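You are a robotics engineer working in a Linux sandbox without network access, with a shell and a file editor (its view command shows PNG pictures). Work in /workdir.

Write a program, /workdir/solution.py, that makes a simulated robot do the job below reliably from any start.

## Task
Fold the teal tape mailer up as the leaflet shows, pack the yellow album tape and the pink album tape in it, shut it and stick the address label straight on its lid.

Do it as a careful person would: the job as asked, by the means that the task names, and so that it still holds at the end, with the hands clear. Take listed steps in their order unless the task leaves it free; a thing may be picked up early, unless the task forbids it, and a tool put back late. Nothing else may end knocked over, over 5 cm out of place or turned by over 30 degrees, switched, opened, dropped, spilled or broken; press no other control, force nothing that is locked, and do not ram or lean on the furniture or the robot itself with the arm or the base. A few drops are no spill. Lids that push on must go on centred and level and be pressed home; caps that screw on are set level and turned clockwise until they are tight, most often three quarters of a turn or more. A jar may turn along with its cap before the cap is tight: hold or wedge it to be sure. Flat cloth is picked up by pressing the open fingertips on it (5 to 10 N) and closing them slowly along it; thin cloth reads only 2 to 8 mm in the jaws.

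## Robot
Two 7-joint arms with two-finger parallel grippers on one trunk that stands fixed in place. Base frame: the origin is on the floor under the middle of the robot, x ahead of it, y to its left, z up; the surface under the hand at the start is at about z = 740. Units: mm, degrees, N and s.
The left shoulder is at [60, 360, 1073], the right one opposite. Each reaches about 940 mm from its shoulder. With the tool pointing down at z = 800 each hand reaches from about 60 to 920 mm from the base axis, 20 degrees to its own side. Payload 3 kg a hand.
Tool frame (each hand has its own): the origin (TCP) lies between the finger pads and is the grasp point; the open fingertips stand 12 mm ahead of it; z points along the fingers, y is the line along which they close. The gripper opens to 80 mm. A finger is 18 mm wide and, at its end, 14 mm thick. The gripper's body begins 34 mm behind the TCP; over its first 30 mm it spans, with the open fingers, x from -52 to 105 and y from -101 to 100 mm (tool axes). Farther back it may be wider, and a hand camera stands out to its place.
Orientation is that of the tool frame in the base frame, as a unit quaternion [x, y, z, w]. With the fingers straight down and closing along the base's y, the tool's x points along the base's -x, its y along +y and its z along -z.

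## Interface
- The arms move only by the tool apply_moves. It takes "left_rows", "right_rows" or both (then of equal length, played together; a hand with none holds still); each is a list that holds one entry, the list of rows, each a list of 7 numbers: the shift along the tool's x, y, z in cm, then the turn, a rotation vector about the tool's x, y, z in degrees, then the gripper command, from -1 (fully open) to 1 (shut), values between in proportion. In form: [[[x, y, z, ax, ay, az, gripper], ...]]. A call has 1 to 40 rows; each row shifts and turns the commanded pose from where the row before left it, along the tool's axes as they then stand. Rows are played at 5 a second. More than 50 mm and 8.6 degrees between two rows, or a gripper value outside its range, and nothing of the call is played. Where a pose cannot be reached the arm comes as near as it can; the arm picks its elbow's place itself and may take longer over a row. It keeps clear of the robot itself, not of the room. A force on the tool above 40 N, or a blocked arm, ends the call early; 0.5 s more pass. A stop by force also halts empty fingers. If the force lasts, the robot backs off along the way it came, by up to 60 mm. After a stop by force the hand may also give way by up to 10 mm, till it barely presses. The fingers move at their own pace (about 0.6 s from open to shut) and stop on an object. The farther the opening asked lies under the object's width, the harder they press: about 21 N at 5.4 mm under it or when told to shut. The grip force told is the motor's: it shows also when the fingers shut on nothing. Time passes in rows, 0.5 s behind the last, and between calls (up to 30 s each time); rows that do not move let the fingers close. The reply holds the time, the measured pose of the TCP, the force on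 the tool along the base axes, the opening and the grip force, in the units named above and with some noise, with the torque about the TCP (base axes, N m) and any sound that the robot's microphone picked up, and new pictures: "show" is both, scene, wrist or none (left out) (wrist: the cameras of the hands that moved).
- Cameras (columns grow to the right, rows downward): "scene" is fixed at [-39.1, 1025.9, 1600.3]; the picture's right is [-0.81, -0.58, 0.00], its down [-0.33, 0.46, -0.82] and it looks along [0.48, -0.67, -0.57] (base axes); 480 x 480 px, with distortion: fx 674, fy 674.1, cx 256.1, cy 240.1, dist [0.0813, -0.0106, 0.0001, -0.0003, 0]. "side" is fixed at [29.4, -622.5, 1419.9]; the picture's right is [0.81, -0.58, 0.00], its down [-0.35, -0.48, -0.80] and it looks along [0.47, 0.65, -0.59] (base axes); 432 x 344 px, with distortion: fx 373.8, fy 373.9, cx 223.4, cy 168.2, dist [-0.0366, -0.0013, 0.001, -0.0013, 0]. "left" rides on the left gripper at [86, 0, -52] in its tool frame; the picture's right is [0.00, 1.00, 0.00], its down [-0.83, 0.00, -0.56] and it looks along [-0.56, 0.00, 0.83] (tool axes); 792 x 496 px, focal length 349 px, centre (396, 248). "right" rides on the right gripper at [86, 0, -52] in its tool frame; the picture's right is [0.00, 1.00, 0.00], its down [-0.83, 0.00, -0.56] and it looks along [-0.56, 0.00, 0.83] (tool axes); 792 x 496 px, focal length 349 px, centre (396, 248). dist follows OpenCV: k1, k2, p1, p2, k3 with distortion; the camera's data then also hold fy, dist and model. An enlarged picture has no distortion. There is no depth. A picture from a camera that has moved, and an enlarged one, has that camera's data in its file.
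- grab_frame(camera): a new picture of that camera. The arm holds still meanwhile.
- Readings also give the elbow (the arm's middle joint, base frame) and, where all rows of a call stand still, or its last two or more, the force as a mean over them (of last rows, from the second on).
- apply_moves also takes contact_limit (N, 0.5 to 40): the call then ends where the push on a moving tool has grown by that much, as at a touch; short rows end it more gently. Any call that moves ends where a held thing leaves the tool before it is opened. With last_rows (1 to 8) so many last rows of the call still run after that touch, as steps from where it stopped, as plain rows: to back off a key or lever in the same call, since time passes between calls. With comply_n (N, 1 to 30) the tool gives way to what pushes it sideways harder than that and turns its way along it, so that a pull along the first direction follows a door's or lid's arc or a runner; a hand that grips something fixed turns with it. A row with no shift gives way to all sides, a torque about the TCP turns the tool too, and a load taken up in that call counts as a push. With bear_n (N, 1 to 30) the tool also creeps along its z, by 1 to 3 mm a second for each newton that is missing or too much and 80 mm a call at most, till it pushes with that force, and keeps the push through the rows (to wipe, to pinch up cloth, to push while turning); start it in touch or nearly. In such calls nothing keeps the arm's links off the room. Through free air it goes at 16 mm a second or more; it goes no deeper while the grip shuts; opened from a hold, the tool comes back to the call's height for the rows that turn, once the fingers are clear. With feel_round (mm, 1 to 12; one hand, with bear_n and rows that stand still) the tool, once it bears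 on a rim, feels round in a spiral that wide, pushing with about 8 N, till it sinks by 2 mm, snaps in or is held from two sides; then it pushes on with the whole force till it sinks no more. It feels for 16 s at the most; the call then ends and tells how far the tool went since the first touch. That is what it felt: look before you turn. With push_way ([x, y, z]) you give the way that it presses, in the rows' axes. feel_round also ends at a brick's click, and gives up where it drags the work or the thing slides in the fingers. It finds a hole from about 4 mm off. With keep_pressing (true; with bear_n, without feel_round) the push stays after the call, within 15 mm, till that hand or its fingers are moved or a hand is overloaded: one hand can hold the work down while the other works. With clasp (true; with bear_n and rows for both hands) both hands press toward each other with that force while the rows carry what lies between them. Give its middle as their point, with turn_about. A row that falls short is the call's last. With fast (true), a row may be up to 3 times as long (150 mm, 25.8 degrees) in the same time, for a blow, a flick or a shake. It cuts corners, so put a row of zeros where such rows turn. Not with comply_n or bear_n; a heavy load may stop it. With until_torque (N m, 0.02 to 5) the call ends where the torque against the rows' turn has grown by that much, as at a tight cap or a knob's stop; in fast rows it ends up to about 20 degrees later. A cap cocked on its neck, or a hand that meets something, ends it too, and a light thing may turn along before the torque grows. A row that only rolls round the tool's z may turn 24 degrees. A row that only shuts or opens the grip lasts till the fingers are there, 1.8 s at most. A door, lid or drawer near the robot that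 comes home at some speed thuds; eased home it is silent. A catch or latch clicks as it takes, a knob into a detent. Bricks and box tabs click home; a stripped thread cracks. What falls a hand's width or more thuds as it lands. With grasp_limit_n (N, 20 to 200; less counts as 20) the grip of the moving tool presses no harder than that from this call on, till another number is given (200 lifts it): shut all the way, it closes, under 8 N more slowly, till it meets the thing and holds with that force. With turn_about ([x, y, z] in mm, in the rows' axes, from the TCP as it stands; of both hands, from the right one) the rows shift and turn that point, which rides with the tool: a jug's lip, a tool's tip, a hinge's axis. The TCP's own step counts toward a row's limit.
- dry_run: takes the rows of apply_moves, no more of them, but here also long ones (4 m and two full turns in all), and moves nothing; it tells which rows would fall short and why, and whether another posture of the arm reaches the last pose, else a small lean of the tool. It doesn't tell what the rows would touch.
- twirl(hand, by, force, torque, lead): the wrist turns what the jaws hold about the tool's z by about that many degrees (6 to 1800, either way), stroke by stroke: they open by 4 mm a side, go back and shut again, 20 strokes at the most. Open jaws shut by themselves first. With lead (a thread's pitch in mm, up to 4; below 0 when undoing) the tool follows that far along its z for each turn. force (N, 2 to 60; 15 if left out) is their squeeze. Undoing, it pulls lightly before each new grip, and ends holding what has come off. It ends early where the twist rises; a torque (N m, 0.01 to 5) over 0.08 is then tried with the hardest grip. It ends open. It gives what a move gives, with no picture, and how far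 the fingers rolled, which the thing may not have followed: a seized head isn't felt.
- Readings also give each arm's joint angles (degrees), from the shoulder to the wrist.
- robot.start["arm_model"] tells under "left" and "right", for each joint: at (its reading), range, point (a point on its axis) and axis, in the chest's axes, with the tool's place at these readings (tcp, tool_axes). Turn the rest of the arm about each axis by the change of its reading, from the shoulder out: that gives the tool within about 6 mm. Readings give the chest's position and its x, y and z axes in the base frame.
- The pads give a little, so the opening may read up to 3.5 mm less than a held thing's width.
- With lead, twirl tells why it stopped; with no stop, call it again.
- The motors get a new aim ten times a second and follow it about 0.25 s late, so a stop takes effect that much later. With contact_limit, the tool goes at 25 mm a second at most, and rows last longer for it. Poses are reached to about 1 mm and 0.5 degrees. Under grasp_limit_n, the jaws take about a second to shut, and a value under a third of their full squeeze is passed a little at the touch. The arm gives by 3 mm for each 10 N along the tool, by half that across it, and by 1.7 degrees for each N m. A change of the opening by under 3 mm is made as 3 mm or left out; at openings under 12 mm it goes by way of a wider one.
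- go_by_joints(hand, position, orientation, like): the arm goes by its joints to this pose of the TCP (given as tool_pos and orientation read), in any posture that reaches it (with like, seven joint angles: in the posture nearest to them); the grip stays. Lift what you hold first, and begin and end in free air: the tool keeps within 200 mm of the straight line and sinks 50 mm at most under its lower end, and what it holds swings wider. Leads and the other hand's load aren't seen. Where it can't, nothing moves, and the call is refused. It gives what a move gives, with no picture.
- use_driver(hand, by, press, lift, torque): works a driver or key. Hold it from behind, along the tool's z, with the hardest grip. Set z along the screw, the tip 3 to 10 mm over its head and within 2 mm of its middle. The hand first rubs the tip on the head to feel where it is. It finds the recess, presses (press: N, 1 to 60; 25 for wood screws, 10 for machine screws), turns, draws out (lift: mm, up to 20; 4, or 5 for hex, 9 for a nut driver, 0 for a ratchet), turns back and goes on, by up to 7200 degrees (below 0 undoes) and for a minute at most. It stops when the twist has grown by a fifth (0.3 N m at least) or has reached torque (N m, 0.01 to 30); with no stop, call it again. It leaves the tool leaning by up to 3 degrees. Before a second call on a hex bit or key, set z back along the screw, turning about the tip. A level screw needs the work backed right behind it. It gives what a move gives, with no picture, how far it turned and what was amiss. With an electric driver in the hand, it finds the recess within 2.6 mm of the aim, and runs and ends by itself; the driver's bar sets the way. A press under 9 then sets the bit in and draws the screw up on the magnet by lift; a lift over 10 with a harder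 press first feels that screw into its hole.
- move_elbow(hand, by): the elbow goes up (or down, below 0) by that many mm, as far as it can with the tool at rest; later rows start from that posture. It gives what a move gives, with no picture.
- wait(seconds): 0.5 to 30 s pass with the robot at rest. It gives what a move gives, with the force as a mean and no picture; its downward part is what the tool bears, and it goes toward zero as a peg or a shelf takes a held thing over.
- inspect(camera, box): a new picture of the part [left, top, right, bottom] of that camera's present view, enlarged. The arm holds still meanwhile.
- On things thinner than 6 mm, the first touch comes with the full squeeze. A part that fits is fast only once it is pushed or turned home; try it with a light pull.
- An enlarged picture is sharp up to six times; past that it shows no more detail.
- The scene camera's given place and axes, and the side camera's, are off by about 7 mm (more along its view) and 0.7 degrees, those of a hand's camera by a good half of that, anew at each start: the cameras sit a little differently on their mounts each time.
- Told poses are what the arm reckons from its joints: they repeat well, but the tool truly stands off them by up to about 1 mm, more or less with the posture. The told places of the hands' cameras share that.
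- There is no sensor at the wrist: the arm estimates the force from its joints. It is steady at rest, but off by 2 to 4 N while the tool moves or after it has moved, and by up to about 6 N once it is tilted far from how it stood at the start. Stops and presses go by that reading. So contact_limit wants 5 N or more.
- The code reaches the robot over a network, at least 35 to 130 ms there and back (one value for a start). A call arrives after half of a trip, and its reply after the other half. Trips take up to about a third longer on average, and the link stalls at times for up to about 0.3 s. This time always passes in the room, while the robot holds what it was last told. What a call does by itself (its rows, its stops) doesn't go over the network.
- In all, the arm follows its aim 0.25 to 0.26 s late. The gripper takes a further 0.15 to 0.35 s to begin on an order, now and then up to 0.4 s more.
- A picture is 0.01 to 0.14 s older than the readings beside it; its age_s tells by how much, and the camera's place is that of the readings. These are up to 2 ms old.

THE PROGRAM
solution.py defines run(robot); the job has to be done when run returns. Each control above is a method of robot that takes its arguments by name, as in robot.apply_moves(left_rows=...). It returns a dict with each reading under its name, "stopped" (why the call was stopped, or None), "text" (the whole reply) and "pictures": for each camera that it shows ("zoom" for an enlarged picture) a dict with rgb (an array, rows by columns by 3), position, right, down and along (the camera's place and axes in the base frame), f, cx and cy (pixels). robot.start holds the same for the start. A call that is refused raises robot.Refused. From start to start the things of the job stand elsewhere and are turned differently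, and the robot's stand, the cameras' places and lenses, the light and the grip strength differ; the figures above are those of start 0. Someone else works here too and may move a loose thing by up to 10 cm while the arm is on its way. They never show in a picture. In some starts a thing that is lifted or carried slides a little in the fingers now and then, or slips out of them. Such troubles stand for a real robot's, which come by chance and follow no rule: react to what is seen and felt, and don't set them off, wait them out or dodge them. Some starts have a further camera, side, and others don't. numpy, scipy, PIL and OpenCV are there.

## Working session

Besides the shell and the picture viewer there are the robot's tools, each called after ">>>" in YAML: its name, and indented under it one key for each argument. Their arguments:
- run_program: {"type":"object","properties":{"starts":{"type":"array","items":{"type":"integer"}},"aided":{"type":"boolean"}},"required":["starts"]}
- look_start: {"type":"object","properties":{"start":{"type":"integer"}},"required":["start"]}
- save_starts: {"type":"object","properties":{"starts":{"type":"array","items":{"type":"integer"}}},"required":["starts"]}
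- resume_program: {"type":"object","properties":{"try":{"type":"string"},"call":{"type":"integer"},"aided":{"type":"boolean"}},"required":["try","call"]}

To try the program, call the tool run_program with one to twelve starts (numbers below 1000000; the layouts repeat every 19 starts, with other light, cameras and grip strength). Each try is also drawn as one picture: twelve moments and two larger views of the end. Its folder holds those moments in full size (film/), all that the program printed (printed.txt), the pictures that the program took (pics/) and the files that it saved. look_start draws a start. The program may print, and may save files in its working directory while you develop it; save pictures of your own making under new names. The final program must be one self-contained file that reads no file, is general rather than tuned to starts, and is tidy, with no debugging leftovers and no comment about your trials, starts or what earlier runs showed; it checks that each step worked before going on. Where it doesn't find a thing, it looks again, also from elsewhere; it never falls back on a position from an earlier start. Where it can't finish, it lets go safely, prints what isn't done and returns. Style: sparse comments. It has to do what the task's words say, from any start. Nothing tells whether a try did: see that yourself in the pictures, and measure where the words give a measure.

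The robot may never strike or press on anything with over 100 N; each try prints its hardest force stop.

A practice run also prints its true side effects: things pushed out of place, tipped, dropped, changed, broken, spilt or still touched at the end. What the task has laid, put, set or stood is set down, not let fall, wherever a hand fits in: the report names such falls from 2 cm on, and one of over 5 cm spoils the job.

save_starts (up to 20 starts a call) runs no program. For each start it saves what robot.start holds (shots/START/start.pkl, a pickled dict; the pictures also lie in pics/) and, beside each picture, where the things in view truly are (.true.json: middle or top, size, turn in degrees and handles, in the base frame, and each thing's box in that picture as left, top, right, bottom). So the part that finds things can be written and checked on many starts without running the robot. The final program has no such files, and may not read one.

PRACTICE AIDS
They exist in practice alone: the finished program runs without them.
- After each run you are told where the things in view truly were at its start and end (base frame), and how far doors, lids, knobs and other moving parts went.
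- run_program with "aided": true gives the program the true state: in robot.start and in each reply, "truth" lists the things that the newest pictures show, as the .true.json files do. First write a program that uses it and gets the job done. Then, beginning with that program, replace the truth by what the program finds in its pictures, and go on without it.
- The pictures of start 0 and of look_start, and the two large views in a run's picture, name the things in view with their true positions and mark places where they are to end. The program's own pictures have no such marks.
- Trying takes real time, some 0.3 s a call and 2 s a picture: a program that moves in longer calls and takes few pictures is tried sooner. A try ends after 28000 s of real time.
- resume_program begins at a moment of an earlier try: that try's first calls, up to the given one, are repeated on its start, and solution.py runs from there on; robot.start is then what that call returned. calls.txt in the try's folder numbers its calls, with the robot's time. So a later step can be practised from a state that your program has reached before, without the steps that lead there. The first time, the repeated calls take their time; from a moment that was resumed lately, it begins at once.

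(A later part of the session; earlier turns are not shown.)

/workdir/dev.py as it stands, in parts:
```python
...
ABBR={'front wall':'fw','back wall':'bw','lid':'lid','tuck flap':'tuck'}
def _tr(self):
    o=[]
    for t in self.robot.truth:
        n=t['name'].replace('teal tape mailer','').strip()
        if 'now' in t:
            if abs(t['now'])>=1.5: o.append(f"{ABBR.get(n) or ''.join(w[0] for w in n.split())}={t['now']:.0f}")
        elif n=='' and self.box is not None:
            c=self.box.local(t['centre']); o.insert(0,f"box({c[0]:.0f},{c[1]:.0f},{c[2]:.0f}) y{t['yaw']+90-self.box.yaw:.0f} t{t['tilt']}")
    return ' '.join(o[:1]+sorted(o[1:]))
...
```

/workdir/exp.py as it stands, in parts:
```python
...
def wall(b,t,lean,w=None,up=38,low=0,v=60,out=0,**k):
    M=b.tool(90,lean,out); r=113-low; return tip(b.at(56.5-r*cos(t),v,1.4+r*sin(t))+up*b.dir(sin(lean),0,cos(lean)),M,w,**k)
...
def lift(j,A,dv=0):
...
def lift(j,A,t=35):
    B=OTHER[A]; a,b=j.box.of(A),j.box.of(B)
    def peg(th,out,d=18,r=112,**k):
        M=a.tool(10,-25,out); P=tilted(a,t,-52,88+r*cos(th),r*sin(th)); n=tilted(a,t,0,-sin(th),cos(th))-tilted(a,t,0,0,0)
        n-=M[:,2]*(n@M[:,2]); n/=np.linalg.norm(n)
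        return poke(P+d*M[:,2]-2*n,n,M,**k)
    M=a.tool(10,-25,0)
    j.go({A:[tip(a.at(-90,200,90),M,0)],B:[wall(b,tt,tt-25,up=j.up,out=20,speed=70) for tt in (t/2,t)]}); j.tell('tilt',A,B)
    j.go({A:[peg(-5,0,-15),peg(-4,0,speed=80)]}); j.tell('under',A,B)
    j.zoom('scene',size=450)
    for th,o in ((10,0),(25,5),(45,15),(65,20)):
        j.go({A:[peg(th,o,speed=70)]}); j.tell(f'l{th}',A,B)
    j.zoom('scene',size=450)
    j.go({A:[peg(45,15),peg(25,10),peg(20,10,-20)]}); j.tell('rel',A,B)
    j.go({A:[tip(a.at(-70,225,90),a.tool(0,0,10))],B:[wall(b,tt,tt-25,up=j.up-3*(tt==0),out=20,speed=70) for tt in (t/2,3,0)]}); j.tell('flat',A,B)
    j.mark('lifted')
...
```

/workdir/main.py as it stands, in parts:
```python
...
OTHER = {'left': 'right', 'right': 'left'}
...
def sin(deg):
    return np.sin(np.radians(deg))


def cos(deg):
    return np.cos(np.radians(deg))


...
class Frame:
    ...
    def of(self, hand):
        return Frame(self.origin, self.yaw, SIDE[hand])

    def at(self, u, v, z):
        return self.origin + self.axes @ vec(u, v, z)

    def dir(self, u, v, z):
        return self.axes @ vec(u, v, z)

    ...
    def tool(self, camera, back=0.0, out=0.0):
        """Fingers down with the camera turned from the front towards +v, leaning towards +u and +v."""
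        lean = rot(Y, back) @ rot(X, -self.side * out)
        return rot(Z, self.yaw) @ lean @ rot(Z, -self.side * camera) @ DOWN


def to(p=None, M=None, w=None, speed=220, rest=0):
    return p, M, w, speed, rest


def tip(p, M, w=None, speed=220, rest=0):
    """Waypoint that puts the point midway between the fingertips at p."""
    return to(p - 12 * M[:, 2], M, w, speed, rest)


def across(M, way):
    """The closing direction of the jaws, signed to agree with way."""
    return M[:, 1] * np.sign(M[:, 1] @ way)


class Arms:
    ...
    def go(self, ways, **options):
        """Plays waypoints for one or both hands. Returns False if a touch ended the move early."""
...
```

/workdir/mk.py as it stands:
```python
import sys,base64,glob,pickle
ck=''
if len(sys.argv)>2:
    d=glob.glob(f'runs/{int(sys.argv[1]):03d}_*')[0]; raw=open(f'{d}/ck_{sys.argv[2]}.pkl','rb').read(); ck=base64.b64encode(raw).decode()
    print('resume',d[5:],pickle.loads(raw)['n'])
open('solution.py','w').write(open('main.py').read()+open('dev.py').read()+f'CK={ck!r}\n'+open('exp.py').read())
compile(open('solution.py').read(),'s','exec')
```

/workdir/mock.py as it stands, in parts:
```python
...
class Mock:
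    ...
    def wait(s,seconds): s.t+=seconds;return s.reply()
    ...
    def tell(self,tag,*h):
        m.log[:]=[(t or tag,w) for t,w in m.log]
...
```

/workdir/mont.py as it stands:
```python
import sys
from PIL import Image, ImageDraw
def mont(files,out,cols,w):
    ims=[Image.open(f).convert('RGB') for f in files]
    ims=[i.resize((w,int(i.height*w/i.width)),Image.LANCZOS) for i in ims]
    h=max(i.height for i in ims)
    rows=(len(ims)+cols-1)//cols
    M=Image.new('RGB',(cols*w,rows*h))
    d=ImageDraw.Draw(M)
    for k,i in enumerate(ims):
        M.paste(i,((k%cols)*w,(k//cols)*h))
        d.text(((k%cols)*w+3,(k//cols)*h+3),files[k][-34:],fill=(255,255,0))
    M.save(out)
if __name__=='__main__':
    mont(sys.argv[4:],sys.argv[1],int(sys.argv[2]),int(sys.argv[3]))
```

>>> resume_program:
  try: "034_start0"
  call: 65
  aided: true

```text
start 0: the program ran to its end; ended at 122 s after 10 calls; force stops 0; side effects: tape mailer front is still touched; picture: runs/035_start0/film.png
truly, at the start (base frame, mm): teal tape mailer middle [568.0, 45.0, 741.0], turned -91.0 degrees; yellow album tape middle [468.0, -349.0, 783.0], turned -136.0 degrees; teal tape mailer inside top [572.0, 45.0, 743.0], turned -91.0 degrees; pink album tape middle [516.0, -400.0, 783.0], turned -136.0 degrees; address label middle [470.0, 382.0, 815.0], turned -85.0 degrees; teal tape mailer left wall top middle [572.0, 198.0, 741.0], turned to 0.0 degrees (shut 90.0, open 0.0); teal tape mailer left outer wall middle [571.0, 164.0, 741.0], turned to -0.0 degrees (shut 90.0, open 0.0); teal tape mailer left inner wall middle [573.0, 231.0, 741.0], turned to 0.0 degrees (shut 90.0, open 0.0); teal tape mailer left back ear middle [657.0, 153.0, 741.0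], turned to 0.0 degrees (shut 90.0, open 0.0); teal tape mailer left front ear middle [485.0, 156.0, 741.0], turned to -0.0 degrees (shut 90.0, open 0.0); tape holder middle [492.0, -375.0, 751.0], turned -136.0 degrees; teal tape mailer left lid wing middle [744.0, 140.0, 741.0], turned to 0.0 degrees (shut 90.0, open 0.0); mailer leaflet middle [766.0, 390.0, 873.0], turned -88.0 degrees; teal tape mailer back wall middle [656.0, 43.0, 741.0], turned to -0.0 degrees (shut 90.0, open 0.0); label feeder middle [508.0, 385.0, 777.0], turned -85.0 degrees; teal tape mailer front wall middle [482.0, 47.0, 741.0], turned to 0.0 degrees (shut 90.0, open 0.0)
truly, at the end (base frame, mm): teal tape mailer middle [471.0, 26.0, 742.0], turned -90.0 degrees; teal tape mailer inside top [475.0, 26.0, 744.0], turned -90.0 degrees; address label middle [470.0, 382.0, 815.0], turned -85.0 degrees; teal tape mailer right front ear middle [401.0, -84.0, 769.0], turned to 0.0 degrees (shut 90.0, open 0.0); teal tape mailer front wall middle [401.0, 26.0, 770.0], turned to 64.6 degrees (shut 90.0, open 0.0); teal tape mailer right outer wall middle [470.0, -93.0, 742.0], turned to 0.2 degrees (shut 90.0, open 0.0); teal tape mailer left inner wall middle [472.0, 202.0, 785.0], turned to 1.3 degrees (shut 90.0, open 0.0); teal tape mailer right wall top middle [470.0, -127.0, 742.0], turned to -0.0 degrees (shut 90.0, open 0.0); teal tape mailer left wall top middle [472.0, 172.0, 770.0], turned to 1.3 degrees (shut 90.0, open 0.0); teal tape mailer right inner wall middle [469.0, -160.0, 742.0], turned to -0.0 degrees (shut 90.0, open 0.0); teal tape mailer right back ear middle [539.0, -85.0, 768.0], turned to 0.1 degrees (shut 90.0, open 0.0); teal tape mailer left front ear middle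 [424.0, 117.0, 779.0], turned to 75.5 degrees (shut 90.0, open 0.0); teal tape mailer back wall middle [540.0, 25.0, 769.0], turned to 65.2 degrees (shut 90.0, open 0.0); teal tape mailer left outer wall middle [471.0, 142.0, 755.0], turned to 25.2 degrees (shut 90.0, open 0.0); label feeder middle [508.0, 385.0, 777.0], turned -85.0 degrees; teal tape mailer left back ear middle [519.0, 118.0, 778.0], turned to 72.0 degrees (shut 90.0, open 0.0)
truly, parts that move: teal tape mailer left wall top turns from 90 (shut) to 0 (open) degrees: 0 at the start, 0 to 6.2 on the way, 1.3 at the end; teal tape mailer left outer wall turns from 90 (shut) to 0 (open) degrees: -0 at the start, -0 to 59.5 on the way, 25.2 at the end; teal tape mailer left inner wall turns from 90 (shut) to 0 (open) degrees: 0 at the start, 0 to 4.9 on the way, 1.3 at the end; teal tape mailer left back ear turns from 90 (shut) to 0 (open) degrees: 0 at the start, 0 to 74 on the way, 72 at the end; teal tape mailer left front ear turns from 90 (shut) to 0 (open) degrees: -0 at the start, -0 to 75.6 on the way, 75.5 at the end; teal tape mailer left lid wing turns from 90 (shut) to 0 (open) degrees: 0 at the start, -1.5 to 0 on the way, -1.5 at the end; teal tape mailer back wall turns from 90 (shut) to 0 (open) degrees: -0 at the start, -0 to 75.1 on the way, 65.2 at the end; teal tape mailer front wall turns from 90 (shut) to 0 (open) degrees: 0 at the start, 0 to 64.6 on the way, 64.6 at the end
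tilt #66 t112 L(-90.0,199.4,89.9) F(-0,0,2) w0.0 R(-29.7,-60.4,102.3) F(0,-1,-2) w2.9 box(11,-2,36) y0 t36 bw=68 fw=64 lfe=76
under #67 t114 L(-42.1,198.6,34.8) F(-0,-1,2) w0.0 R(-29.8,-60.3,102.3) F(-0,-1,-2) w2.9 box(10,-2,36) y0 t37 fw=63 lbe=72 lfe=76
l10 #69 t115 L(-24.2,200.3,58.6) F(-2,-1,1) w0.0 R(-29.5,-60.2,102.5) F(1,-0,-3) w2.9 box(11,-2,36) y0 t37 fw=63 lbe=72 lfe=76 liw=2 low=5 lwt=2
l25 #70 t116 L(-9.1,196.1,79.9) F(-1,-0,1) w0.0 R(-29.4,-60.2,102.5) F(2,-1,-2) w2.9 box(11,-2,36) y-1 t38 fw=62 lbe=72 lfe=76 liw=4 low=16 lwt=5
l45 #71 t117 L(11.7,176.4,104.6) F(-3,0,1) w0.0 R(-29.5,-60.4,102.5) F(2,-2,-1) w2.9 box(12,-2,36) y-1 t38 fw=62 lbe=72 lfe=76 liw=5 low=36 lwt=6
l65 #72 t118 L(29.5,145.0,123.3) F(-1,0,1) w0.0 R(-29.5,-60.5,102.6) F(2,-2,-0) w2.9 box(12,-2,36) y-1 t38 fw=62 lbe=74 lfe=76 liw=5 low=60 lwt=6
rel #74 t120 L(-29.3,203.7,105.7) F(0,1,3) w0.0 R(-29.5,-60.5,102.2) F(2,-1,-2) w2.9 box(10,-2,36) y0 t37 bw=65 fw=63 lfe=76 low=26
flat #75 t122 L(-69.7,224.7,89.9) F(0,-0,2) w0.0 R(-70.6,-60.1,32.0) F(1,0,0) w2.9 box(1,-1,2) y0 t1 bw=65 fw=65 lfe=76 low=25
[ck lifted #75]
```

```bash
cd /workdir && cat >> s2.py <<'EOF'
def roll(j,A):
    B=OTHER[A]; a,b=j.box.of(A),j.box.of(B)
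    def inner(v,z,w,out,**k):
        M=a.tool(0,0,out); return tip(a.at(0,v,z)+(w/2+7)*across(M,a.dir(0,1,0)),M,w,**k)
    j.go({A:[inner(225,90,0,10),inner(222,40,0,10),inner(197,55,0,10,speed=100),inner(160,88,0,10,speed=100)]}); j.tell('r60',A,B)
    j.go({A:[inner(125,96,0,10,speed=80)]}); j.tell('r78',A,B)
    j.go({A:[inner(100,96,36,10,speed=60)]}); j.tell('r90',A,B)
    j.go({B:[wall(b,0,0,up=j.up-3,out=20,speed=40)]}); j.tell('up',A,B)
    j.zoom('scene',size=400)
    j.mark('r90')
    for v,z,w,o in ((77,96,36,10),(63,85,36,10),(52,68,36,8),(47,47,39,4),(57,33,27,0)):
        j.go({A:[inner(v,z,w,o,speed=60)]}); j.tell(f'v{v}',A,B)
    j.zoom('scene',size=400)
    j.mark('down')
    M=a.tool(0)
    j.go({A:[tip(a.at(0,84.7,28),M,16,speed=30),to(w=0,rest=4)]}); j.tell('sq',A,B)
    j.zoom('scene',size=400); j.snap(A)
    j.mark('rolled')
EOF
cat > e1.py <<'EOF'
def experiment(j):
    roll(j,'left')
EOF
cat s1.py s2.py e1.py > exp.py; python3 mk.py 35 lifted
```

```text
resume 035_start0 75
```

>>> resume_program:
  try: "035_start0"
  call: 75
  aided: true

```text
start 0: the program ran to its end; ended at 123 s after 1 calls; force stops 1, the hardest at 40 N; side effects: tape mailer front is still touched; order label is still touched; picture: runs/036_start0/film.png
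truly, at the start (base frame, mm): teal tape mailer middle [568.0, 45.0, 741.0], turned -91.0 degrees; yellow album tape middle [468.0, -349.0, 783.0], turned -136.0 degrees; teal tape mailer inside top [572.0, 45.0, 743.0], turned -91.0 degrees; pink album tape middle [516.0, -400.0, 783.0], turned -136.0 degrees; address label middle [470.0, 382.0, 815.0], turned -85.0 degrees; teal tape mailer left wall top middle [572.0, 198.0, 741.0], turned to 0.0 degrees (shut 90.0, open 0.0); teal tape mailer left outer wall middle [571.0, 164.0, 741.0], turned to -0.0 degrees (shut 90.0, open 0.0); teal tape mailer left inner wall middle [573.0, 231.0, 741.0], turned to 0.0 degrees (shut 90.0, open 0.0); teal tape mailer left back ear middle [657.0, 153.0, 741.0], turned to 0.0 degrees (shut 90.0, open 0.0); teal tape mailer left front ear middle [485.0, 156.0, 741.0], turned to -0.0 degrees (shut 90.0, open 0.0); tape holder middle [492.0, -375.0, 751.0], turned -136.0 degrees; teal tape mailer left lid wing middle [744.0, 140.0, 741.0], turned to 0.0 degrees (shut 90.0, open 0.0); mailer leaflet middle [766.0, 390.0, 873.0], turned -88.0 degrees; teal tape mailer back wall middle [656.0, 43.0, 741.0], turned to -0.0 degrees (shut 90.0, open 0.0); label feeder middle [508.0, 385.0, 777.0], turned -85.0 degrees; teal tape mailer front wall middle [482.0, 47.0, 741.0], turned to 0.0 degrees (shut 90.0, open 0.0)
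truly, at the end (base frame, mm): teal tape mailer middle [471.0, 26.0, 742.0], turned -90.0 degrees; teal tape mailer inside top [475.0, 26.0, 744.0], turned -90.0 degrees; address label middle [470.0, 382.0, 815.0], turned -85.0 degrees; teal tape mailer right front ear middle [401.0, -84.0, 769.0], turned to 0.0 degrees (shut 90.0, open 0.0); teal tape mailer left inner wall middle [472.0, 202.0, 785.0], turned to 1.3 degrees (shut 90.0, open 0.0); teal tape mailer front wall middle [402.0, 26.0, 770.0], turned to 64.6 degrees (shut 90.0, open 0.0); teal tape mailer left wall top middle [472.0, 173.0, 769.0], turned to 1.3 degrees (shut 90.0, open 0.0); teal tape mailer right outer wall middle [470.0, -93.0, 742.0], turned to 0.2 degrees (shut 90.0, open 0.0); teal tape mailer right wall top middle [470.0, -127.0, 742.0], turned to -0.0 degrees (shut 90.0, open 0.0); teal tape mailer left outer wall middle [471.0, 142.0, 755.0], turned to 25.0 degrees (shut 90.0, open 0.0); label feeder middle [508.0, 385.0, 777.0], turned -85.0 degrees; teal tape mailer right inner wall middle [470.0, -160.0, 742.0], turned to -0.0 degrees (shut 90.0, open 0.0); teal tape mailer left back ear middle [519.0, 118.0, 778.0], turned to 72.0 degrees (shut 90.0, open 0.0); teal tape mailer left front ear middle [424.0, 117.0, 779.0], turned to 75.5 degrees (shut 90.0, open 0.0); teal tape mailer right back ear middle [539.0, -84.0, 768.0], turned to 0.1 degrees (shut 90.0, open 0.0); teal tape mailer back wall middle [540.0, 25.0, 769.0], turned to 65.3 degrees (shut 90.0, open 0.0)
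truly, parts that move: teal tape mailer left wall top turns from 90 (shut) to 0 (open) degrees: 0 at the start, 0 to 6.2 on the way, 1.3 at the end; teal tape mailer left outer wall turns from 90 (shut) to 0 (open) degrees: -0 at the start, -0 to 59.5 on the way, 25 at the end; teal tape mailer left inner wall turns from 90 (shut) to 0 (open) degrees: 0 at the start, 0 to 4.9 on the way, 1.3 at the end; teal tape mailer left back ear turns from 90 (shut) to 0 (open) degrees: 0 at the start, 0 to 74 on the way, 72 at the end; teal tape mailer left front ear turns from 90 (shut) to 0 (open) degrees: -0 at the start, -0 to 75.6 on the way, 75.5 at the end; teal tape mailer left lid wing turns from 90 (shut) to 0 (open) degrees: 0 at the start, -1.5 to 0 on the way, -1.5 at the end; teal tape mailer back wall turns from 90 (shut) to 0 (open) degrees: -0 at the start, -0 to 75.1 on the way, 65.3 at the end; teal tape mailer front wall turns from 90 (shut) to 0 (open) degrees: 0 at the start, 0 to 64.6 on the way, 64.6 at the end
FAILED stopped in row 6 (left hand): the force on the tool passed its limit at 40 N (the readings are from after the stop); the commanded pose is now the measured one
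fail #76 t123 L(1.7,229.5,45.0) F(-6,-2,14) w0.0 R(-70.3,-60.4,32.1) F(1,2,1) w2.9 box(1,-1,2) y0 t1 fw=65 lbe=72 lfe=76 low=25
```

```bash
cd /workdir && python3 - <<'EOF'
s=open('s2.py').read()
s=s.replace("""    j.zoom('scene',size=450)
    for th,o in ((10,0),(25,5),(45,15),(65,20)):""","""    for th,o in ((10,0),(25,5),(45,15),(65,20),(80,20),(92,20),(102,20)):""")
s=s.replace("j.go({A:[peg(45,15),peg(25,10),peg(20,10,-20)]})","j.go({A:[peg(70,20),peg(45,15),peg(40,15,-20)]})")
s=s.replace("tip(a.at(-70,225,90),a.tool(0,0,10))","tip(a.at(-60,205,110),a.tool(0,0,10))")
s=s.replace("inner(225,90,0,10),inner(222,40,0,10),inner(197,55,0,10,speed=100),","inner(205,100,0,10),inner(195,68,0,10),")
open('s2.py','w').write(s)
EOF
cat > e1.py <<'EOF'
def experiment(j):
    lift(j,'left')
    roll(j,'left')
EOF
cat s1.py s2.py e1.py > exp.py; python3 mk.py 34 elbow
```

```text
resume 034_start0 65
```

>>> resume_program:
  try: "034_start0"
  call: 65
  aided: true

```text
start 0: the program ran to its end; ended at 138 s after 24 calls; force stops 1, the hardest at 42 N; side effects: tape mailer front is still touched; tape mailer left side is still touched; tape mailer left inner is still touched; picture: runs/037_start0/film.png
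truly, at the start (base frame, mm): teal tape mailer middle [568.0, 45.0, 741.0], turned -91.0 degrees; yellow album tape middle [468.0, -349.0, 783.0], turned -136.0 degrees; teal tape mailer inside top [572.0, 45.0, 743.0], turned -91.0 degrees; pink album tape middle [516.0, -400.0, 783.0], turned -136.0 degrees; address label middle [470.0, 382.0, 815.0], turned -85.0 degrees; teal tape mailer left wall top middle [572.0, 198.0, 741.0], turned to 0.0 degrees (shut 90.0, open 0.0); teal tape mailer left outer wall middle [571.0, 164.0, 741.0], turned to -0.0 degrees (shut 90.0, open 0.0); teal tape mailer left inner wall middle [573.0, 231.0, 741.0], turned to 0.0 degrees (shut 90.0, open 0.0); teal tape mailer left back ear middle [657.0, 153.0, 741.0], turned to 0.0 degrees (shut 90.0, open 0.0); teal tape mailer left front ear middle [485.0, 156.0, 741.0], turned to -0.0 degrees (shut 90.0, open 0.0); tape holder middle [492.0, -375.0, 751.0], turned -136.0 degrees; teal tape mailer left lid wing middle [744.0, 140.0, 741.0], turned to 0.0 degrees (shut 90.0, open 0.0); mailer leaflet middle [766.0, 390.0, 873.0], turned -88.0 degrees; teal tape mailer back wall middle [656.0, 43.0, 741.0], turned to -0.0 degrees (shut 90.0, open 0.0); label feeder middle [508.0, 385.0, 777.0], turned -85.0 degrees; teal tape mailer front wall middle [482.0, 47.0, 741.0], turned to 0.0 degrees (shut 90.0, open 0.0)
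truly, at the end (base frame, mm): teal tape mailer middle [472.0, 24.0, 742.0], turned -91.0 degrees; teal tape mailer inside top [476.0, 24.0, 743.0], turned -91.0 degrees; address label middle [470.0, 382.0, 815.0], turned -85.0 degrees; teal tape mailer left wall top middle [474.0, 112.0, 806.0], turned to 28.2 degrees (shut 90.0, open 0.0); teal tape mailer left inner wall middle [473.0, 89.0, 788.0], turned to 106.4 degrees (shut 90.0, open 0.0); teal tape mailer left outer wall middle [473.0, 113.0, 773.0], turned to 89.2 degrees (shut 90.0, open 0.0); teal tape mailer left front ear middle [441.0, 110.0, 771.0], turned to 89.5 degrees (shut 90.0, open 0.0); teal tape mailer right front ear middle [413.0, -85.0, 771.0], turned to 0.0 degrees (shut 90.0, open 0.0); teal tape mailer left back ear middle [521.0, 109.0, 779.0], turned to 89.4 degrees (shut 90.0, open 0.0); teal tape mailer front wall middle [415.0, 25.0, 772.0], turned to 89.0 degrees (shut 90.0, open 0.0); teal tape mailer right outer wall middle [470.0, -95.0, 742.0], turned to 0.6 degrees (shut 90.0, open 0.0); teal tape mailer back wall middle [542.0, 23.0, 769.0], turned to 63.0 degrees (shut 90.0, open 0.0); teal tape mailer right wall top middle [470.0, -128.0, 742.0], turned to -0.0 degrees (shut 90.0, open 0.0); teal tape mailer left lid wing middle [584.0, 122.0, 845.0], turned to -1.5 degrees (shut 90.0, open 0.0); teal tape mailer right back ear middle [540.0, -87.0, 767.0], turned to 0.1 degrees (shut 90.0, open 0.0); teal tape mailer right inner wall middle [469.0, -162.0, 743.0], turned to -0.0 degrees (shut 90.0, open 0.0)
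truly, parts that move: teal tape mailer left wall top turns from 90 (shut) to 0 (open) degrees: 0 at the start, 0 to 61.4 on the way, 28.2 at the end; teal tape mailer left outer wall turns from 90 (shut) to 0 (open) degrees: -0 at the start, -0 to 99.8 on the way, 89.2 at the end; teal tape mailer left inner wall turns from 90 (shut) to 0 (open) degrees: 0 at the start, 0 to 106.4 on the way, 106.4 at the end; teal tape mailer left back ear turns from 90 (shut) to 0 (open) degrees: 0 at the start, 0 to 111.1 on the way, 89.4 at the end; teal tape mailer left front ear turns from 90 (shut) to 0 (open) degrees: -0 at the start, -0 to 110.2 on the way, 89.5 at the end; teal tape mailer left lid wing turns from 90 (shut) to 0 (open) degrees: 0 at the start, -1.5 to 0 on the way, -1.5 at the end; teal tape mailer back wall turns from 90 (shut) to 0 (open) degrees: -0 at the start, -0 to 75.1 on the way, 63 at the end; teal tape mailer front wall turns from 90 (shut) to 0 (open) degrees: 0 at the start, 0 to 89.4 on the way, 89 at the end
6,-60.6,102.5) F(2,-1,-1) w2.9 box(12,-2,36) y-1 t38 fw=62 lbe=74 lfe=76 liw=5 low=60 lwt=6
l80 #72 t120 L(38.2,118.0,131.3) F(-1,0,2) w0.0 R(-29.6,-60.7,102.5) F(2,-2,-1) w2.9 box(11,-2,36) y-1 t38 fw=62 lbe=82 lfe=82 liw=5 low=76 lwt=6
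l92 #73 t120 L(42.0,94.3,134.8) F(-1,1,3) w0.0 R(-29.5,-60.5,102.5) F(2,-1,-0) w2.9 box(11,-2,36) y-1 t38 fw=62 lbe=90 lfe=90 liw=4 low=90 lwt=5
l102 #74 t121 L(43.1,73.6,134.0) F(-1,4,2) w0.0 R(-29.7,-60.9,102.4) F(2,-3,-1) w2.9 box(12,-3,36) y-1 t37 fw=62 lbe=111 lfe=110 liw=8 low=100 lwt=11
rel #76 t123 L(-7.8,192.9,131.3) F(1,-0,3) w0.0 R(-29.4,-60.2,102.4) F(1,0,-1) w2.9 box(11,-1,36) y0 t37 bw=62 fw=63 lfe=76 low=47
flat #77 t126 L(-59.4,204.9,109.6) F(0,-1,2) w0.0 R(-70.7,-60.4,32.0) F(1,1,0) w2.9 box(1,-1,2) y0 t1 bw=63 fw=64 lfe=76 low=46
[ck lifted #77]
r60 #78 t127 L(0.3,167.0,87.1) F(-0,3,3) w0.0 R(-70.8,-60.8,31.3) F(1,1,-1) w2.9 box(0,-2,2) y0 t0 fw=65 lbe=72 lfe=76 llw=-2 low=56
r78 #79 t128 L(0.4,131.7,94.5) F(-0,-0,2) w0.0 R(-70.8,-60.5,31.5) F(2,0,1) w2.9 box(1,-2,2) y0 t0 fw=65 lbe=79 lfe=80 liw=5 llw=-2 low=71 lwt=7
r90 #80 t130 L(0.3,124.5,91.6) F(-1,1,2) w35.8 R(-70.9,-60.6,31.7) F(2,1,1) w2.9 box(0,-2,2) y0 t0 fw=64 lbe=86 lfe=86 liw=5 llw=-2 low=84 lwt=7
up #81 t131 L(0.4,124.6,91.8) F(0,-1,2) w35.8 R(-56.7,-61.0,35.2) F(0,-1,-1) w2.9 box(1,-2,2) y0 t1 fw=89 lbe=86 lfe=89 liw=4 llw=-2 low=84 lwt=6
[ck r90 #82]
v77 #83 t132 L(0.6,102.9,91.0) F(0,2,0) w35.1 R(-57.0,-61.3,35.5) F(-0,-3,-0) w2.9 box(1,-2,3) y0 t1 fw=89 lbe=91 lfe=90 liw=11 llw=-2 low=90 lwt=16
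v63 #84 t133 L(0.5,88.7,80.4) F(-2,4,4) w35.1 R(-56.9,-61.8,34.8) F(0,-3,-1) w2.9 box(1,-3,2) y-1 t0 bw=63 fw=89 lbe=95 lfe=90 liw=13 llw=-2 low=90 lwt=42
v52 #85 t134 L(1.4,78.2,66.0) F(-2,6,8) w34.9 R(-56.7,-62.1,34.2) F(1,-6,-3) w2.9 box(2,-4,2) y-1 t0 bw=63 fw=89 lbe=99 lfe=90 liw=24 llw=-2 low=90 lwt=61
v47 #86 t135 L(1.8,72.8,47.4) F(-1,-2,8) w39.1 R(-56.9,-61.1,34.2) F(1,-3,-4) w2.9 box(2,-3,2) y-1 t0 bw=63 fw=89 lbe=93 lfe=90 liw=91 llw=-2 low=90 lwt=36
v57 #87 t137 L(1.6,72.9,44.9) F(-2,-4,32) w30.0 R(-56.8,-60.8,34.0) F(2,-0,-5) w2.9 box(2,-2,1) y-1 t0 bw=63 fw=89 lbe=89 lfe=90 liw=105 llw=-2 low=89 lwt=30
[ck down #88]
FAILED stopped in row 3 (left hand): the force on the tool passed its limit at 42 N (the readings are from after the stop); the commanded pose is now the measured one
fail #89 t138 L(1.9,72.6,45.4) F(1,0,5) w29.5 R(-56.6,-61.0,34.2) F(2,-2,-2) w2.9 box(2,-3,2) y-1 t0 bw=63 fw=89 lbe=89 lfe=90 liw=106 llw=-2 low=89 lwt=28
```

```bash
cd /workdir && ls runs/037_start0/pics && python3 mont.py v/m.png 2 600 $(ls runs/037_start0/pics/*zoom.png | tail -2)
```

```text
100_zoom.json
100_zoom.png
108_zoom.json
108_zoom.png
115_zoom.json
115_zoom.png
```

View /workdir/v/m.png

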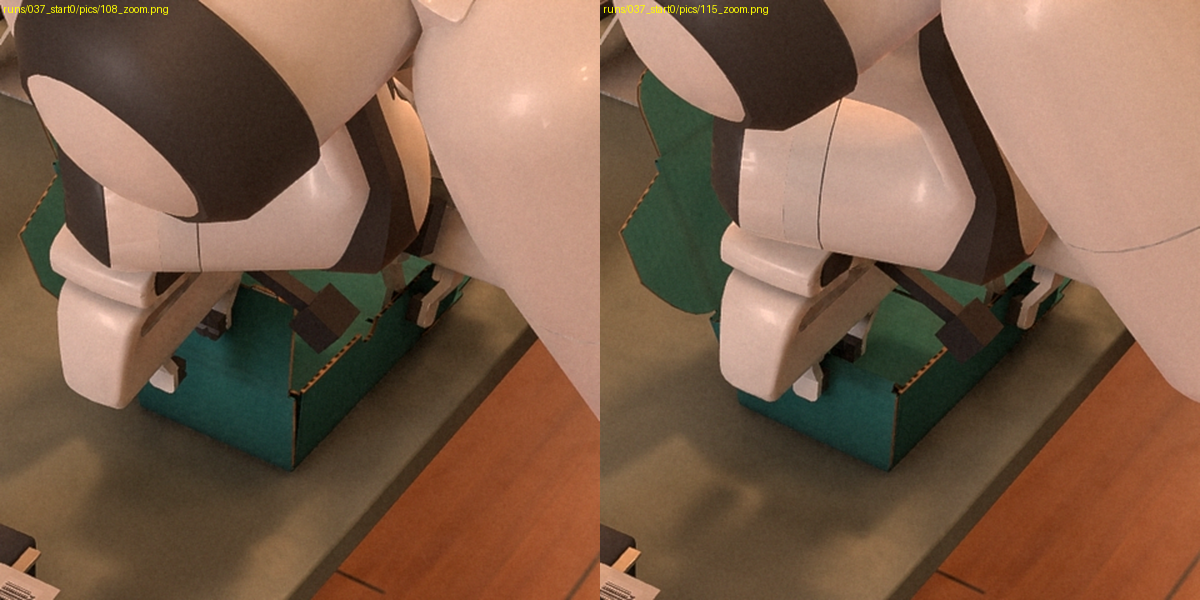

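```bash
cd /workdir
cat >> s2.py <<'EOF'
def upright(j,A):
    B=OTHER[A]; a=j.box.of(A); M=a.tool(0,-5,10)
    def on(t,dz,**k): return tip(a.at(56.5+50*cos(t)-43*sin(t)-6,95,1.4+50*sin(t)+43*cos(t)+dz),M,0,**k)
    j.go({A:[tip(a.at(-10,150,130),M),tip(a.at(30,100,100),M),on(63,8),on(63,-1,speed=40),on(75,-1,speed=40)]}); j.tell('b75',A,B)
    j.go({A:[on(90,0,speed=40)]}); j.tell('b90',A,B)
    j.go({A:[on(90,30),tip(a.at(0,150,130),M)]}); j.tell('bfree',A,B)
EOF
cat > e1.py <<'EOF'
def experiment(j):
    upright(j,'left')
    roll(j,'left')
EOF
sed -i 's/j.zoom(.scene.,size=400); j.snap(A)/j.zoom("scene",size=400)/' s2.py
python3 - <<'EOF'
s=open('/workdir/s2.py').read()
s=s.replace("""j.tell('up',A,B)
    j.zoom('scene',size=400)
""","""j.tell('up',A,B)
""")
open('/workdir/s2.py','w').write(s)
s=open('/workdir/dev.py').read()
s=s.replace("def _tr(self):\n    o=[]","def _tr(self):\n    o=[]")
open('/workdir/dev.py','w').write(s)
EOF
cat s1.py s2.py e1.py > exp.py; python3 mk.py 37 lifted
```

```text
resume 037_start0 77
```

>>> resume_program:
  try: "037_start0"
  call: 77
  aided: true

```text
start 0: the program ran to its end; ended at 142 s after 14 calls; force stops 1, the hardest at 40 N; side effects: tape mailer front is still touched; tape mailer left side is still touched; tape mailer left inner is still touched; picture: runs/038_start0/film.png
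truly, at the start (base frame, mm): teal tape mailer middle [568.0, 45.0, 741.0], turned -91.0 degrees; yellow album tape middle [468.0, -349.0, 783.0], turned -136.0 degrees; teal tape mailer inside top [572.0, 45.0, 743.0], turned -91.0 degrees; pink album tape middle [516.0, -400.0, 783.0], turned -136.0 degrees; address label middle [470.0, 382.0, 815.0], turned -85.0 degrees; teal tape mailer left wall top middle [572.0, 198.0, 741.0], turned to 0.0 degrees (shut 90.0, open 0.0); teal tape mailer left outer wall middle [571.0, 164.0, 741.0], turned to -0.0 degrees (shut 90.0, open 0.0); teal tape mailer left inner wall middle [573.0, 231.0, 741.0], turned to 0.0 degrees (shut 90.0, open 0.0); teal tape mailer left back ear middle [657.0, 153.0, 741.0], turned to 0.0 degrees (shut 90.0, open 0.0); teal tape mailer left front ear middle [485.0, 156.0, 741.0], turned to -0.0 degrees (shut 90.0, open 0.0); tape holder middle [492.0, -375.0, 751.0], turned -136.0 degrees; teal tape mailer left lid wing middle [744.0, 140.0, 741.0], turned to 0.0 degrees (shut 90.0, open 0.0); mailer leaflet middle [766.0, 390.0, 873.0], turned -88.0 degrees; teal tape mailer back wall middle [656.0, 43.0, 741.0], turned to -0.0 degrees (shut 90.0, open 0.0); label feeder middle [508.0, 385.0, 777.0], turned -85.0 degrees; teal tape mailer front wall middle [482.0, 47.0, 741.0], turned to 0.0 degrees (shut 90.0, open 0.0)
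truly, at the end (base frame, mm): teal tape mailer middle [472.0, 25.0, 742.0], turned -91.0 degrees; teal tape mailer inside top [476.0, 25.0, 743.0], turned -91.0 degrees; address label middle [470.0, 382.0, 815.0], turned -85.0 degrees; teal tape mailer left inner wall middle [473.0, 90.0, 787.0], turned to 106.8 degrees (shut 90.0, open 0.0); teal tape mailer left wall top middle [474.0, 112.0, 806.0], turned to 29.9 degrees (shut 90.0, open 0.0); teal tape mailer left outer wall middle [474.0, 114.0, 772.0], turned to 89.1 degrees (shut 90.0, open 0.0); teal tape mailer left front ear middle [441.0, 111.0, 772.0], turned to 89.4 degrees (shut 90.0, open 0.0); teal tape mailer right front ear middle [413.0, -84.0, 771.0], turned to 0.0 degrees (shut 90.0, open 0.0); teal tape mailer left back ear middle [517.0, 110.0, 778.0], turned to 89.2 degrees (shut 90.0, open 0.0); teal tape mailer front wall middle [415.0, 26.0, 772.0], turned to 88.6 degrees (shut 90.0, open 0.0); teal tape mailer right outer wall middle [470.0, -94.0, 742.0], turned to 0.5 degrees (shut 90.0, open 0.0); teal tape mailer back wall middle [539.0, 24.0, 770.0], turned to 69.8 degrees (shut 90.0, open 0.0); teal tape mailer right wall top middle [470.0, -128.0, 742.0], turned to -0.0 degrees (shut 90.0, open 0.0); teal tape mailer left lid wing middle [572.0, 123.0, 850.0], turned to -1.4 degrees (shut 90.0, open 0.0); teal tape mailer right back ear middle [537.0, -86.0, 769.0], turned to 0.1 degrees (shut 90.0, open 0.0); teal tape mailer lid middle [570.0, 23.0, 850.0], turned to -0.5 degrees (shut 90.0, open 0.0)
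truly, parts that move: teal tape mailer left wall top turns from 90 (shut) to 0 (open) degrees: 0 at the start, 0 to 62 on the way, 29.9 at the end; teal tape mailer left outer wall turns from 90 (shut) to 0 (open) degrees: -0 at the start, -0 to 99.8 on the way, 89.1 at the end; teal tape mailer left inner wall turns from 90 (shut) to 0 (open) degrees: 0 at the start, 0 to 106.8 on the way, 106.8 at the end; teal tape mailer left back ear turns from 90 (shut) to 0 (open) degrees: 0 at the start, 0 to 111.1 on the way, 89.2 at the end; teal tape mailer left front ear turns from 90 (shut) to 0 (open) degrees: -0 at the start, -0 to 110.2 on the way, 89.4 at the end; teal tape mailer left lid wing turns from 90 (shut) to 0 (open) degrees: 0 at the start, -1.5 to 0 on the way, -1.4 at the end; teal tape mailer back wall turns from 90 (shut) to 0 (open) degrees: -0 at the start, -0 to 83.6 on the way, 69.8 at the end; teal tape mailer front wall turns from 90 (shut) to 0 (open) degrees: 0 at the start, 0 to 89.4 on the way, 88.6 at the end
b75 #78 t128 L(21.9,95.1,60.0) F(0,-0,2) w0.0 R(-70.8,-60.6,31.7) F(0,0,0) w2.9 box(0,-2,2) y0 t0 bw=70 fw=65 lbe=71 lfe=76 llw=-2 low=43
b90 #79 t129 L(8.1,94.5,52.0) F(0,-1,4) w0.0 R(-70.7,-60.4,31.7) F(1,1,-0) w2.9 box(0,-2,2) y0 t0 bw=84 fw=65 lbe=72 lfe=76 llw=-2 low=28
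bfree #80 t130 L(0.8,150.5,129.9) F(-1,-0,1) w0.0 R(-70.5,-60.5,31.7) F(1,0,0) w2.9 box(1,-2,2) y0 t0 fw=65 lbe=72 lfe=76 llw=-2 low=34
r60 #81 t132 L(0.6,167.2,86.9) F(-1,1,2) w0.0 R(-70.6,-60.4,31.8) F(0,-1,0) w2.9 box(1,-3,2) y-1 t0 fw=65 lbe=75 lfe=76 liw=2 llw=-2 low=55 lwt=2
r78 #82 t133 L(0.8,132.3,94.7) F(-2,1,2) w0.0 R(-70.8,-60.1,32.0) F(0,-0,0) w2.9 box(1,-3,2) y-1 t0 fw=64 lbe=82 lfe=80 liw=5 low=71 lwt=6
r90 #83 t134 L(1.0,124.6,91.2) F(0,1,2) w35.8 R(-70.8,-60.2,31.9) F(0,-0,0) w2.9 box(1,-2,2) y-1 t0 fw=64 lbe=87 lfe=86 liw=4 low=84 lwt=6
up #84 t136 L(0.9,124.6,91.5) F(-0,1,2) w35.8 R(-56.4,-60.7,35.1) F(1,-0,-0) w2.9 box(2,-2,2) y0 t1 fw=89 lbe=87 lfe=89 liw=4 low=84 lwt=6
[ck r90 #84]
v77 #85 t136 L(0.7,102.6,90.7) F(1,4,1) w35.1 R(-56.6,-61.4,35.3) F(0,-3,1) w2.9 box(2,-3,3) y-1 t1 fw=89 lbe=92 lfe=90 liw=11 low=90 lwt=16
v63 #86 t137 L(0.7,88.9,80.4) F(0,4,3) w35.1 R(-56.5,-61.7,34.8) F(1,-3,1) w2.9 box(2,-4,2) y-1 t1 bw=70 fw=89 lbe=95 lfe=90 liw=12 low=90 lwt=42
v52 #87 t138 L(1.1,78.0,66.8) F(-0,6,9) w34.9 R(-56.3,-61.9,34.2) F(0,-4,-2) w2.9 box(3,-5,2) y-1 t0 bw=70 fw=89 lbe=101 lfe=90 liw=22 low=90 lwt=62
v47 #88 t139 L(0.9,72.7,47.4) F(-0,-1,8) w39.1 R(-56.6,-61.0,34.2) F(1,-2,-2) w2.9 box(2,-4,2) y-1 t0 bw=70 fw=89 lbe=94 lfe=90 liw=90 low=90 lwt=38
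v57 #89 t140 L(0.8,73.0,43.7) F(-5,-2,30) w30.4 R(-57.1,-59.9,33.8) F(2,2,-3) w2.9 box(2,-2,2) y-1 t0 bw=70 fw=89 lbe=90 lfe=90 liw=103 low=89 lwt=34
[ck down #90]
FAILED stopped in row 4 (left hand): the force on the tool passed its limit at 40 N (the readings are from after the stop); the commanded pose is now the measured one
fail #91 t142 L(1.2,73.1,43.7) F(-2,-15,38) w29.5 R(-56.9,-60.0,34.1) F(3,3,-2) w2.9 box(2,-2,2) y-1 t0 bw=70 fw=89 lbe=89 lfe=89 liw=107 low=89 lwt=30
```

```bash
cd /workdir
cat > e1.py <<'EOF'
def experiment(j):
    A,B='left','right'; a,b=j.box.of(A),j.box.of(B); up=j.up
    M=a.tool(10,-12,15)
    def on(t,dz,**k): return tip(a.at(56.5-48*cos(t)-9,45,1.4+48*sin(t)+4+dz),M,0,**k)
    j.go({A:[tip(a.at(60,120,130),M,0),on(138,25),on(138,0,speed=40)]}); j.tell('on',A,B)
    for t,l,dz in ((146,26,-2),(153,30,-4),(160,33,-6),(165,35,-8)):
        j.go({A:[on(t,dz,speed=15)],B:[wall(b,t,l,up=up,low=0,speed=35)]}); j.tell(f'T{t}',A,B)
    j.arms.wait(5); j.tell('w',A,B); j.zoom('side',size=400); j.zoom('scene',size=400)
    j.go({A:[on(138,10,speed=40)],B:[wall(b,138,22,up=up,low=3,speed=70)]}); j.tell('back',A,B)
    j.go({A:[tip(a.at(40,140,130),M),tip(a.at(-20,280,250),a.tool(45))]})
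    for t,l,lo in ((120,0,2),(100,-20,0),(80,-30,0),(60,-30,0),(40,-22,0),(20,-10,0),(4,0,0)):
        j.go({B:[wall(b,t,l,up=up,low=lo,speed=120)]}); j.tell(f'T{t}',B)
    j.go({B:[wall(b,0,0,up=up,speed=15)]}); j.tell('T0',B)
    j.mark('turned')
EOF
cat s1.py s2.py e1.py > exp.py; python3 mk.py 31 over
```

```text
resume 031_start0 34
```

>>> resume_program:
  try: "031_start0"
  call: 34
  aided: true

```text
start 0: the program ran to its end; ended at 64 s after 4 calls; force stops 1, the hardest at 41 N; side effects: tape mailer is still touched; tape mailer front is still touched; picture: runs/039_start0/film.png
truly, at the start (base frame, mm): teal tape mailer middle [568.0, 45.0, 741.0], turned -91.0 degrees; yellow album tape middle [468.0, -349.0, 783.0], turned -136.0 degrees; teal tape mailer inside top [572.0, 45.0, 743.0], turned -91.0 degrees; pink album tape middle [516.0, -400.0, 783.0], turned -136.0 degrees; address label middle [470.0, 382.0, 815.0], turned -85.0 degrees; teal tape mailer left wall top middle [572.0, 198.0, 741.0], turned to 0.0 degrees (shut 90.0, open 0.0); teal tape mailer left outer wall middle [571.0, 164.0, 741.0], turned to -0.0 degrees (shut 90.0, open 0.0); teal tape mailer left inner wall middle [573.0, 231.0, 741.0], turned to 0.0 degrees (shut 90.0, open 0.0); teal tape mailer left back ear middle [657.0, 153.0, 741.0], turned to 0.0 degrees (shut 90.0, open 0.0); teal tape mailer left front ear middle [485.0, 156.0, 741.0], turned to -0.0 degrees (shut 90.0, open 0.0); tape holder middle [492.0, -375.0, 751.0], turned -136.0 degrees; teal tape mailer left lid wing middle [744.0, 140.0, 741.0], turned to 0.0 degrees (shut 90.0, open 0.0); mailer leaflet middle [766.0, 390.0, 873.0], turned -88.0 degrees; teal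 tape mailer back wall middle [656.0, 43.0, 741.0], turned to -0.0 degrees (shut 90.0, open 0.0); label feeder middle [508.0, 385.0, 777.0], turned -85.0 degrees; teal tape mailer front wall middle [482.0, 47.0, 741.0], turned to 0.0 degrees (shut 90.0, open 0.0)
truly, at the end (base frame, mm): teal tape mailer middle [584.0, 27.0, 783.0], turned -90.0 degrees; yellow album tape middle [468.0, -349.0, 783.0], turned -136.0 degrees; teal tape mailer inside top [581.0, 27.0, 780.0], turned -90.0 degrees; pink album tape middle [516.0, -400.0, 783.0], turned -136.0 degrees; address label middle [470.0, 382.0, 815.0], turned -85.0 degrees; teal tape mailer right front ear middle [651.0, -83.0, 830.0], turned to 0.0 degrees (shut 90.0, open 0.0); teal tape mailer front wall middle [652.0, 27.0, 831.0], turned to -33.0 degrees (shut 90.0, open 0.0); teal tape mailer back wall middle [562.0, 27.0, 751.0], turned to 138.7 degrees (shut 90.0, open 0.0); teal tape mailer left outer wall middle [585.0, 146.0, 783.0], turned to -0.8 degrees (shut 90.0, open 0.0); teal tape mailer lid middle [646.0, 27.0, 742.0], turned to 17.0 degrees (shut 90.0, open 0.0); teal tape mailer left wall top middle [585.0, 180.0, 784.0], turned to -0.0 degrees (shut 90.0, open 0.0); teal tape mailer right lid wing middle [646.0, -73.0, 742.0], turned to 0.1 degrees (shut 90.0, open 0.0); teal tape mailer left lid wing middle [647.0, 126.0, 742.0], turned to 0.2 degrees (shut 90.0, open 0.0); teal tape mailer right outer wall middle [584.0, -92.0, 783.0], turned to -0.8 degrees (shut 90.0, open 0.0); teal tape mailer left front ear middle [652.0, 136.0, 830.0], turned to 0.0 degrees (shut 90.0, open 0.0); teal tape mailer right wall top middle [583.0, -126.0, 784.0], turned to -0.0 degrees (shut 90.0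, open 0.0)
truly, parts that move: teal tape mailer left wall top turns from 90 (shut) to 0 (open) degrees: 0 at the start, 0 to 0 on the way, -0 at the end; teal tape mailer left outer wall turns from 90 (shut) to 0 (open) degrees: -0 at the start, -2.5 to -0 on the way, -0.8 at the end; teal tape mailer left inner wall turns from 90 (shut) to 0 (open) degrees: 0 at the start, 0 to 0 on the way, 0 at the end; teal tape mailer left back ear turns from 90 (shut) to 0 (open) degrees: 0 at the start, 0 to 0 on the way, 0 at the end; teal tape mailer left front ear turns from 90 (shut) to 0 (open) degrees: -0 at the start, -0 to -0 on the way, 0 at the end; teal tape mailer left lid wing turns from 90 (shut) to 0 (open) degrees: 0 at the start, 0 to 0.2 on the way, 0.2 at the end; teal tape mailer back wall turns from 90 (shut) to 0 (open) degrees: -0 at the start, -0 to 139.8 on the way, 138.7 at the end; teal tape mailer front wall turns from 90 (shut) to 0 (open) degrees: 0 at the start, -33.1 to 0 on the way, -33 at the end
on #35 t61 L(84.1,42.5,39.5) F(-0,-2,8) w0.0 R(152.2,-59.8,108.2) F(-1,-2,5) w2.9 box(99,-1,41) y0 t137 bw=136 fw=-24 row=-2
T146 #36 t62 L(91.2,42.6,38.6) F(-0,0,18) w0.0 R(166.6,-59.6,100.2) F(-0,-3,14) w3.1 box(105,-1,41) y0 t146 bw=139 fw=-27 lid=7 low=-2 row=-2
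T153 #37 t63 L(96.2,42.4,38.4) F(1,1,32) w0.0 R(178.4,-59.6,92.4) F(4,-2,20) w3.6 box(110,-1,41) y0 t153 bw=140 fw=-28 lid=13 low=-2 row=-2
FAILED stopped in row 3 (left hand): the force on the tool passed its limit at 41 N (the readings are from after the stop); the commanded pose is now the measured one
fail #38 t64 L(100.2,42.8,41.6) F(-0,-1,11) w0.0 R(182.6,-59.4,91.9) F(-1,1,5) w2.9 box(114,0,43) y0 t156 bw=139 fw=-33 lid=17
```

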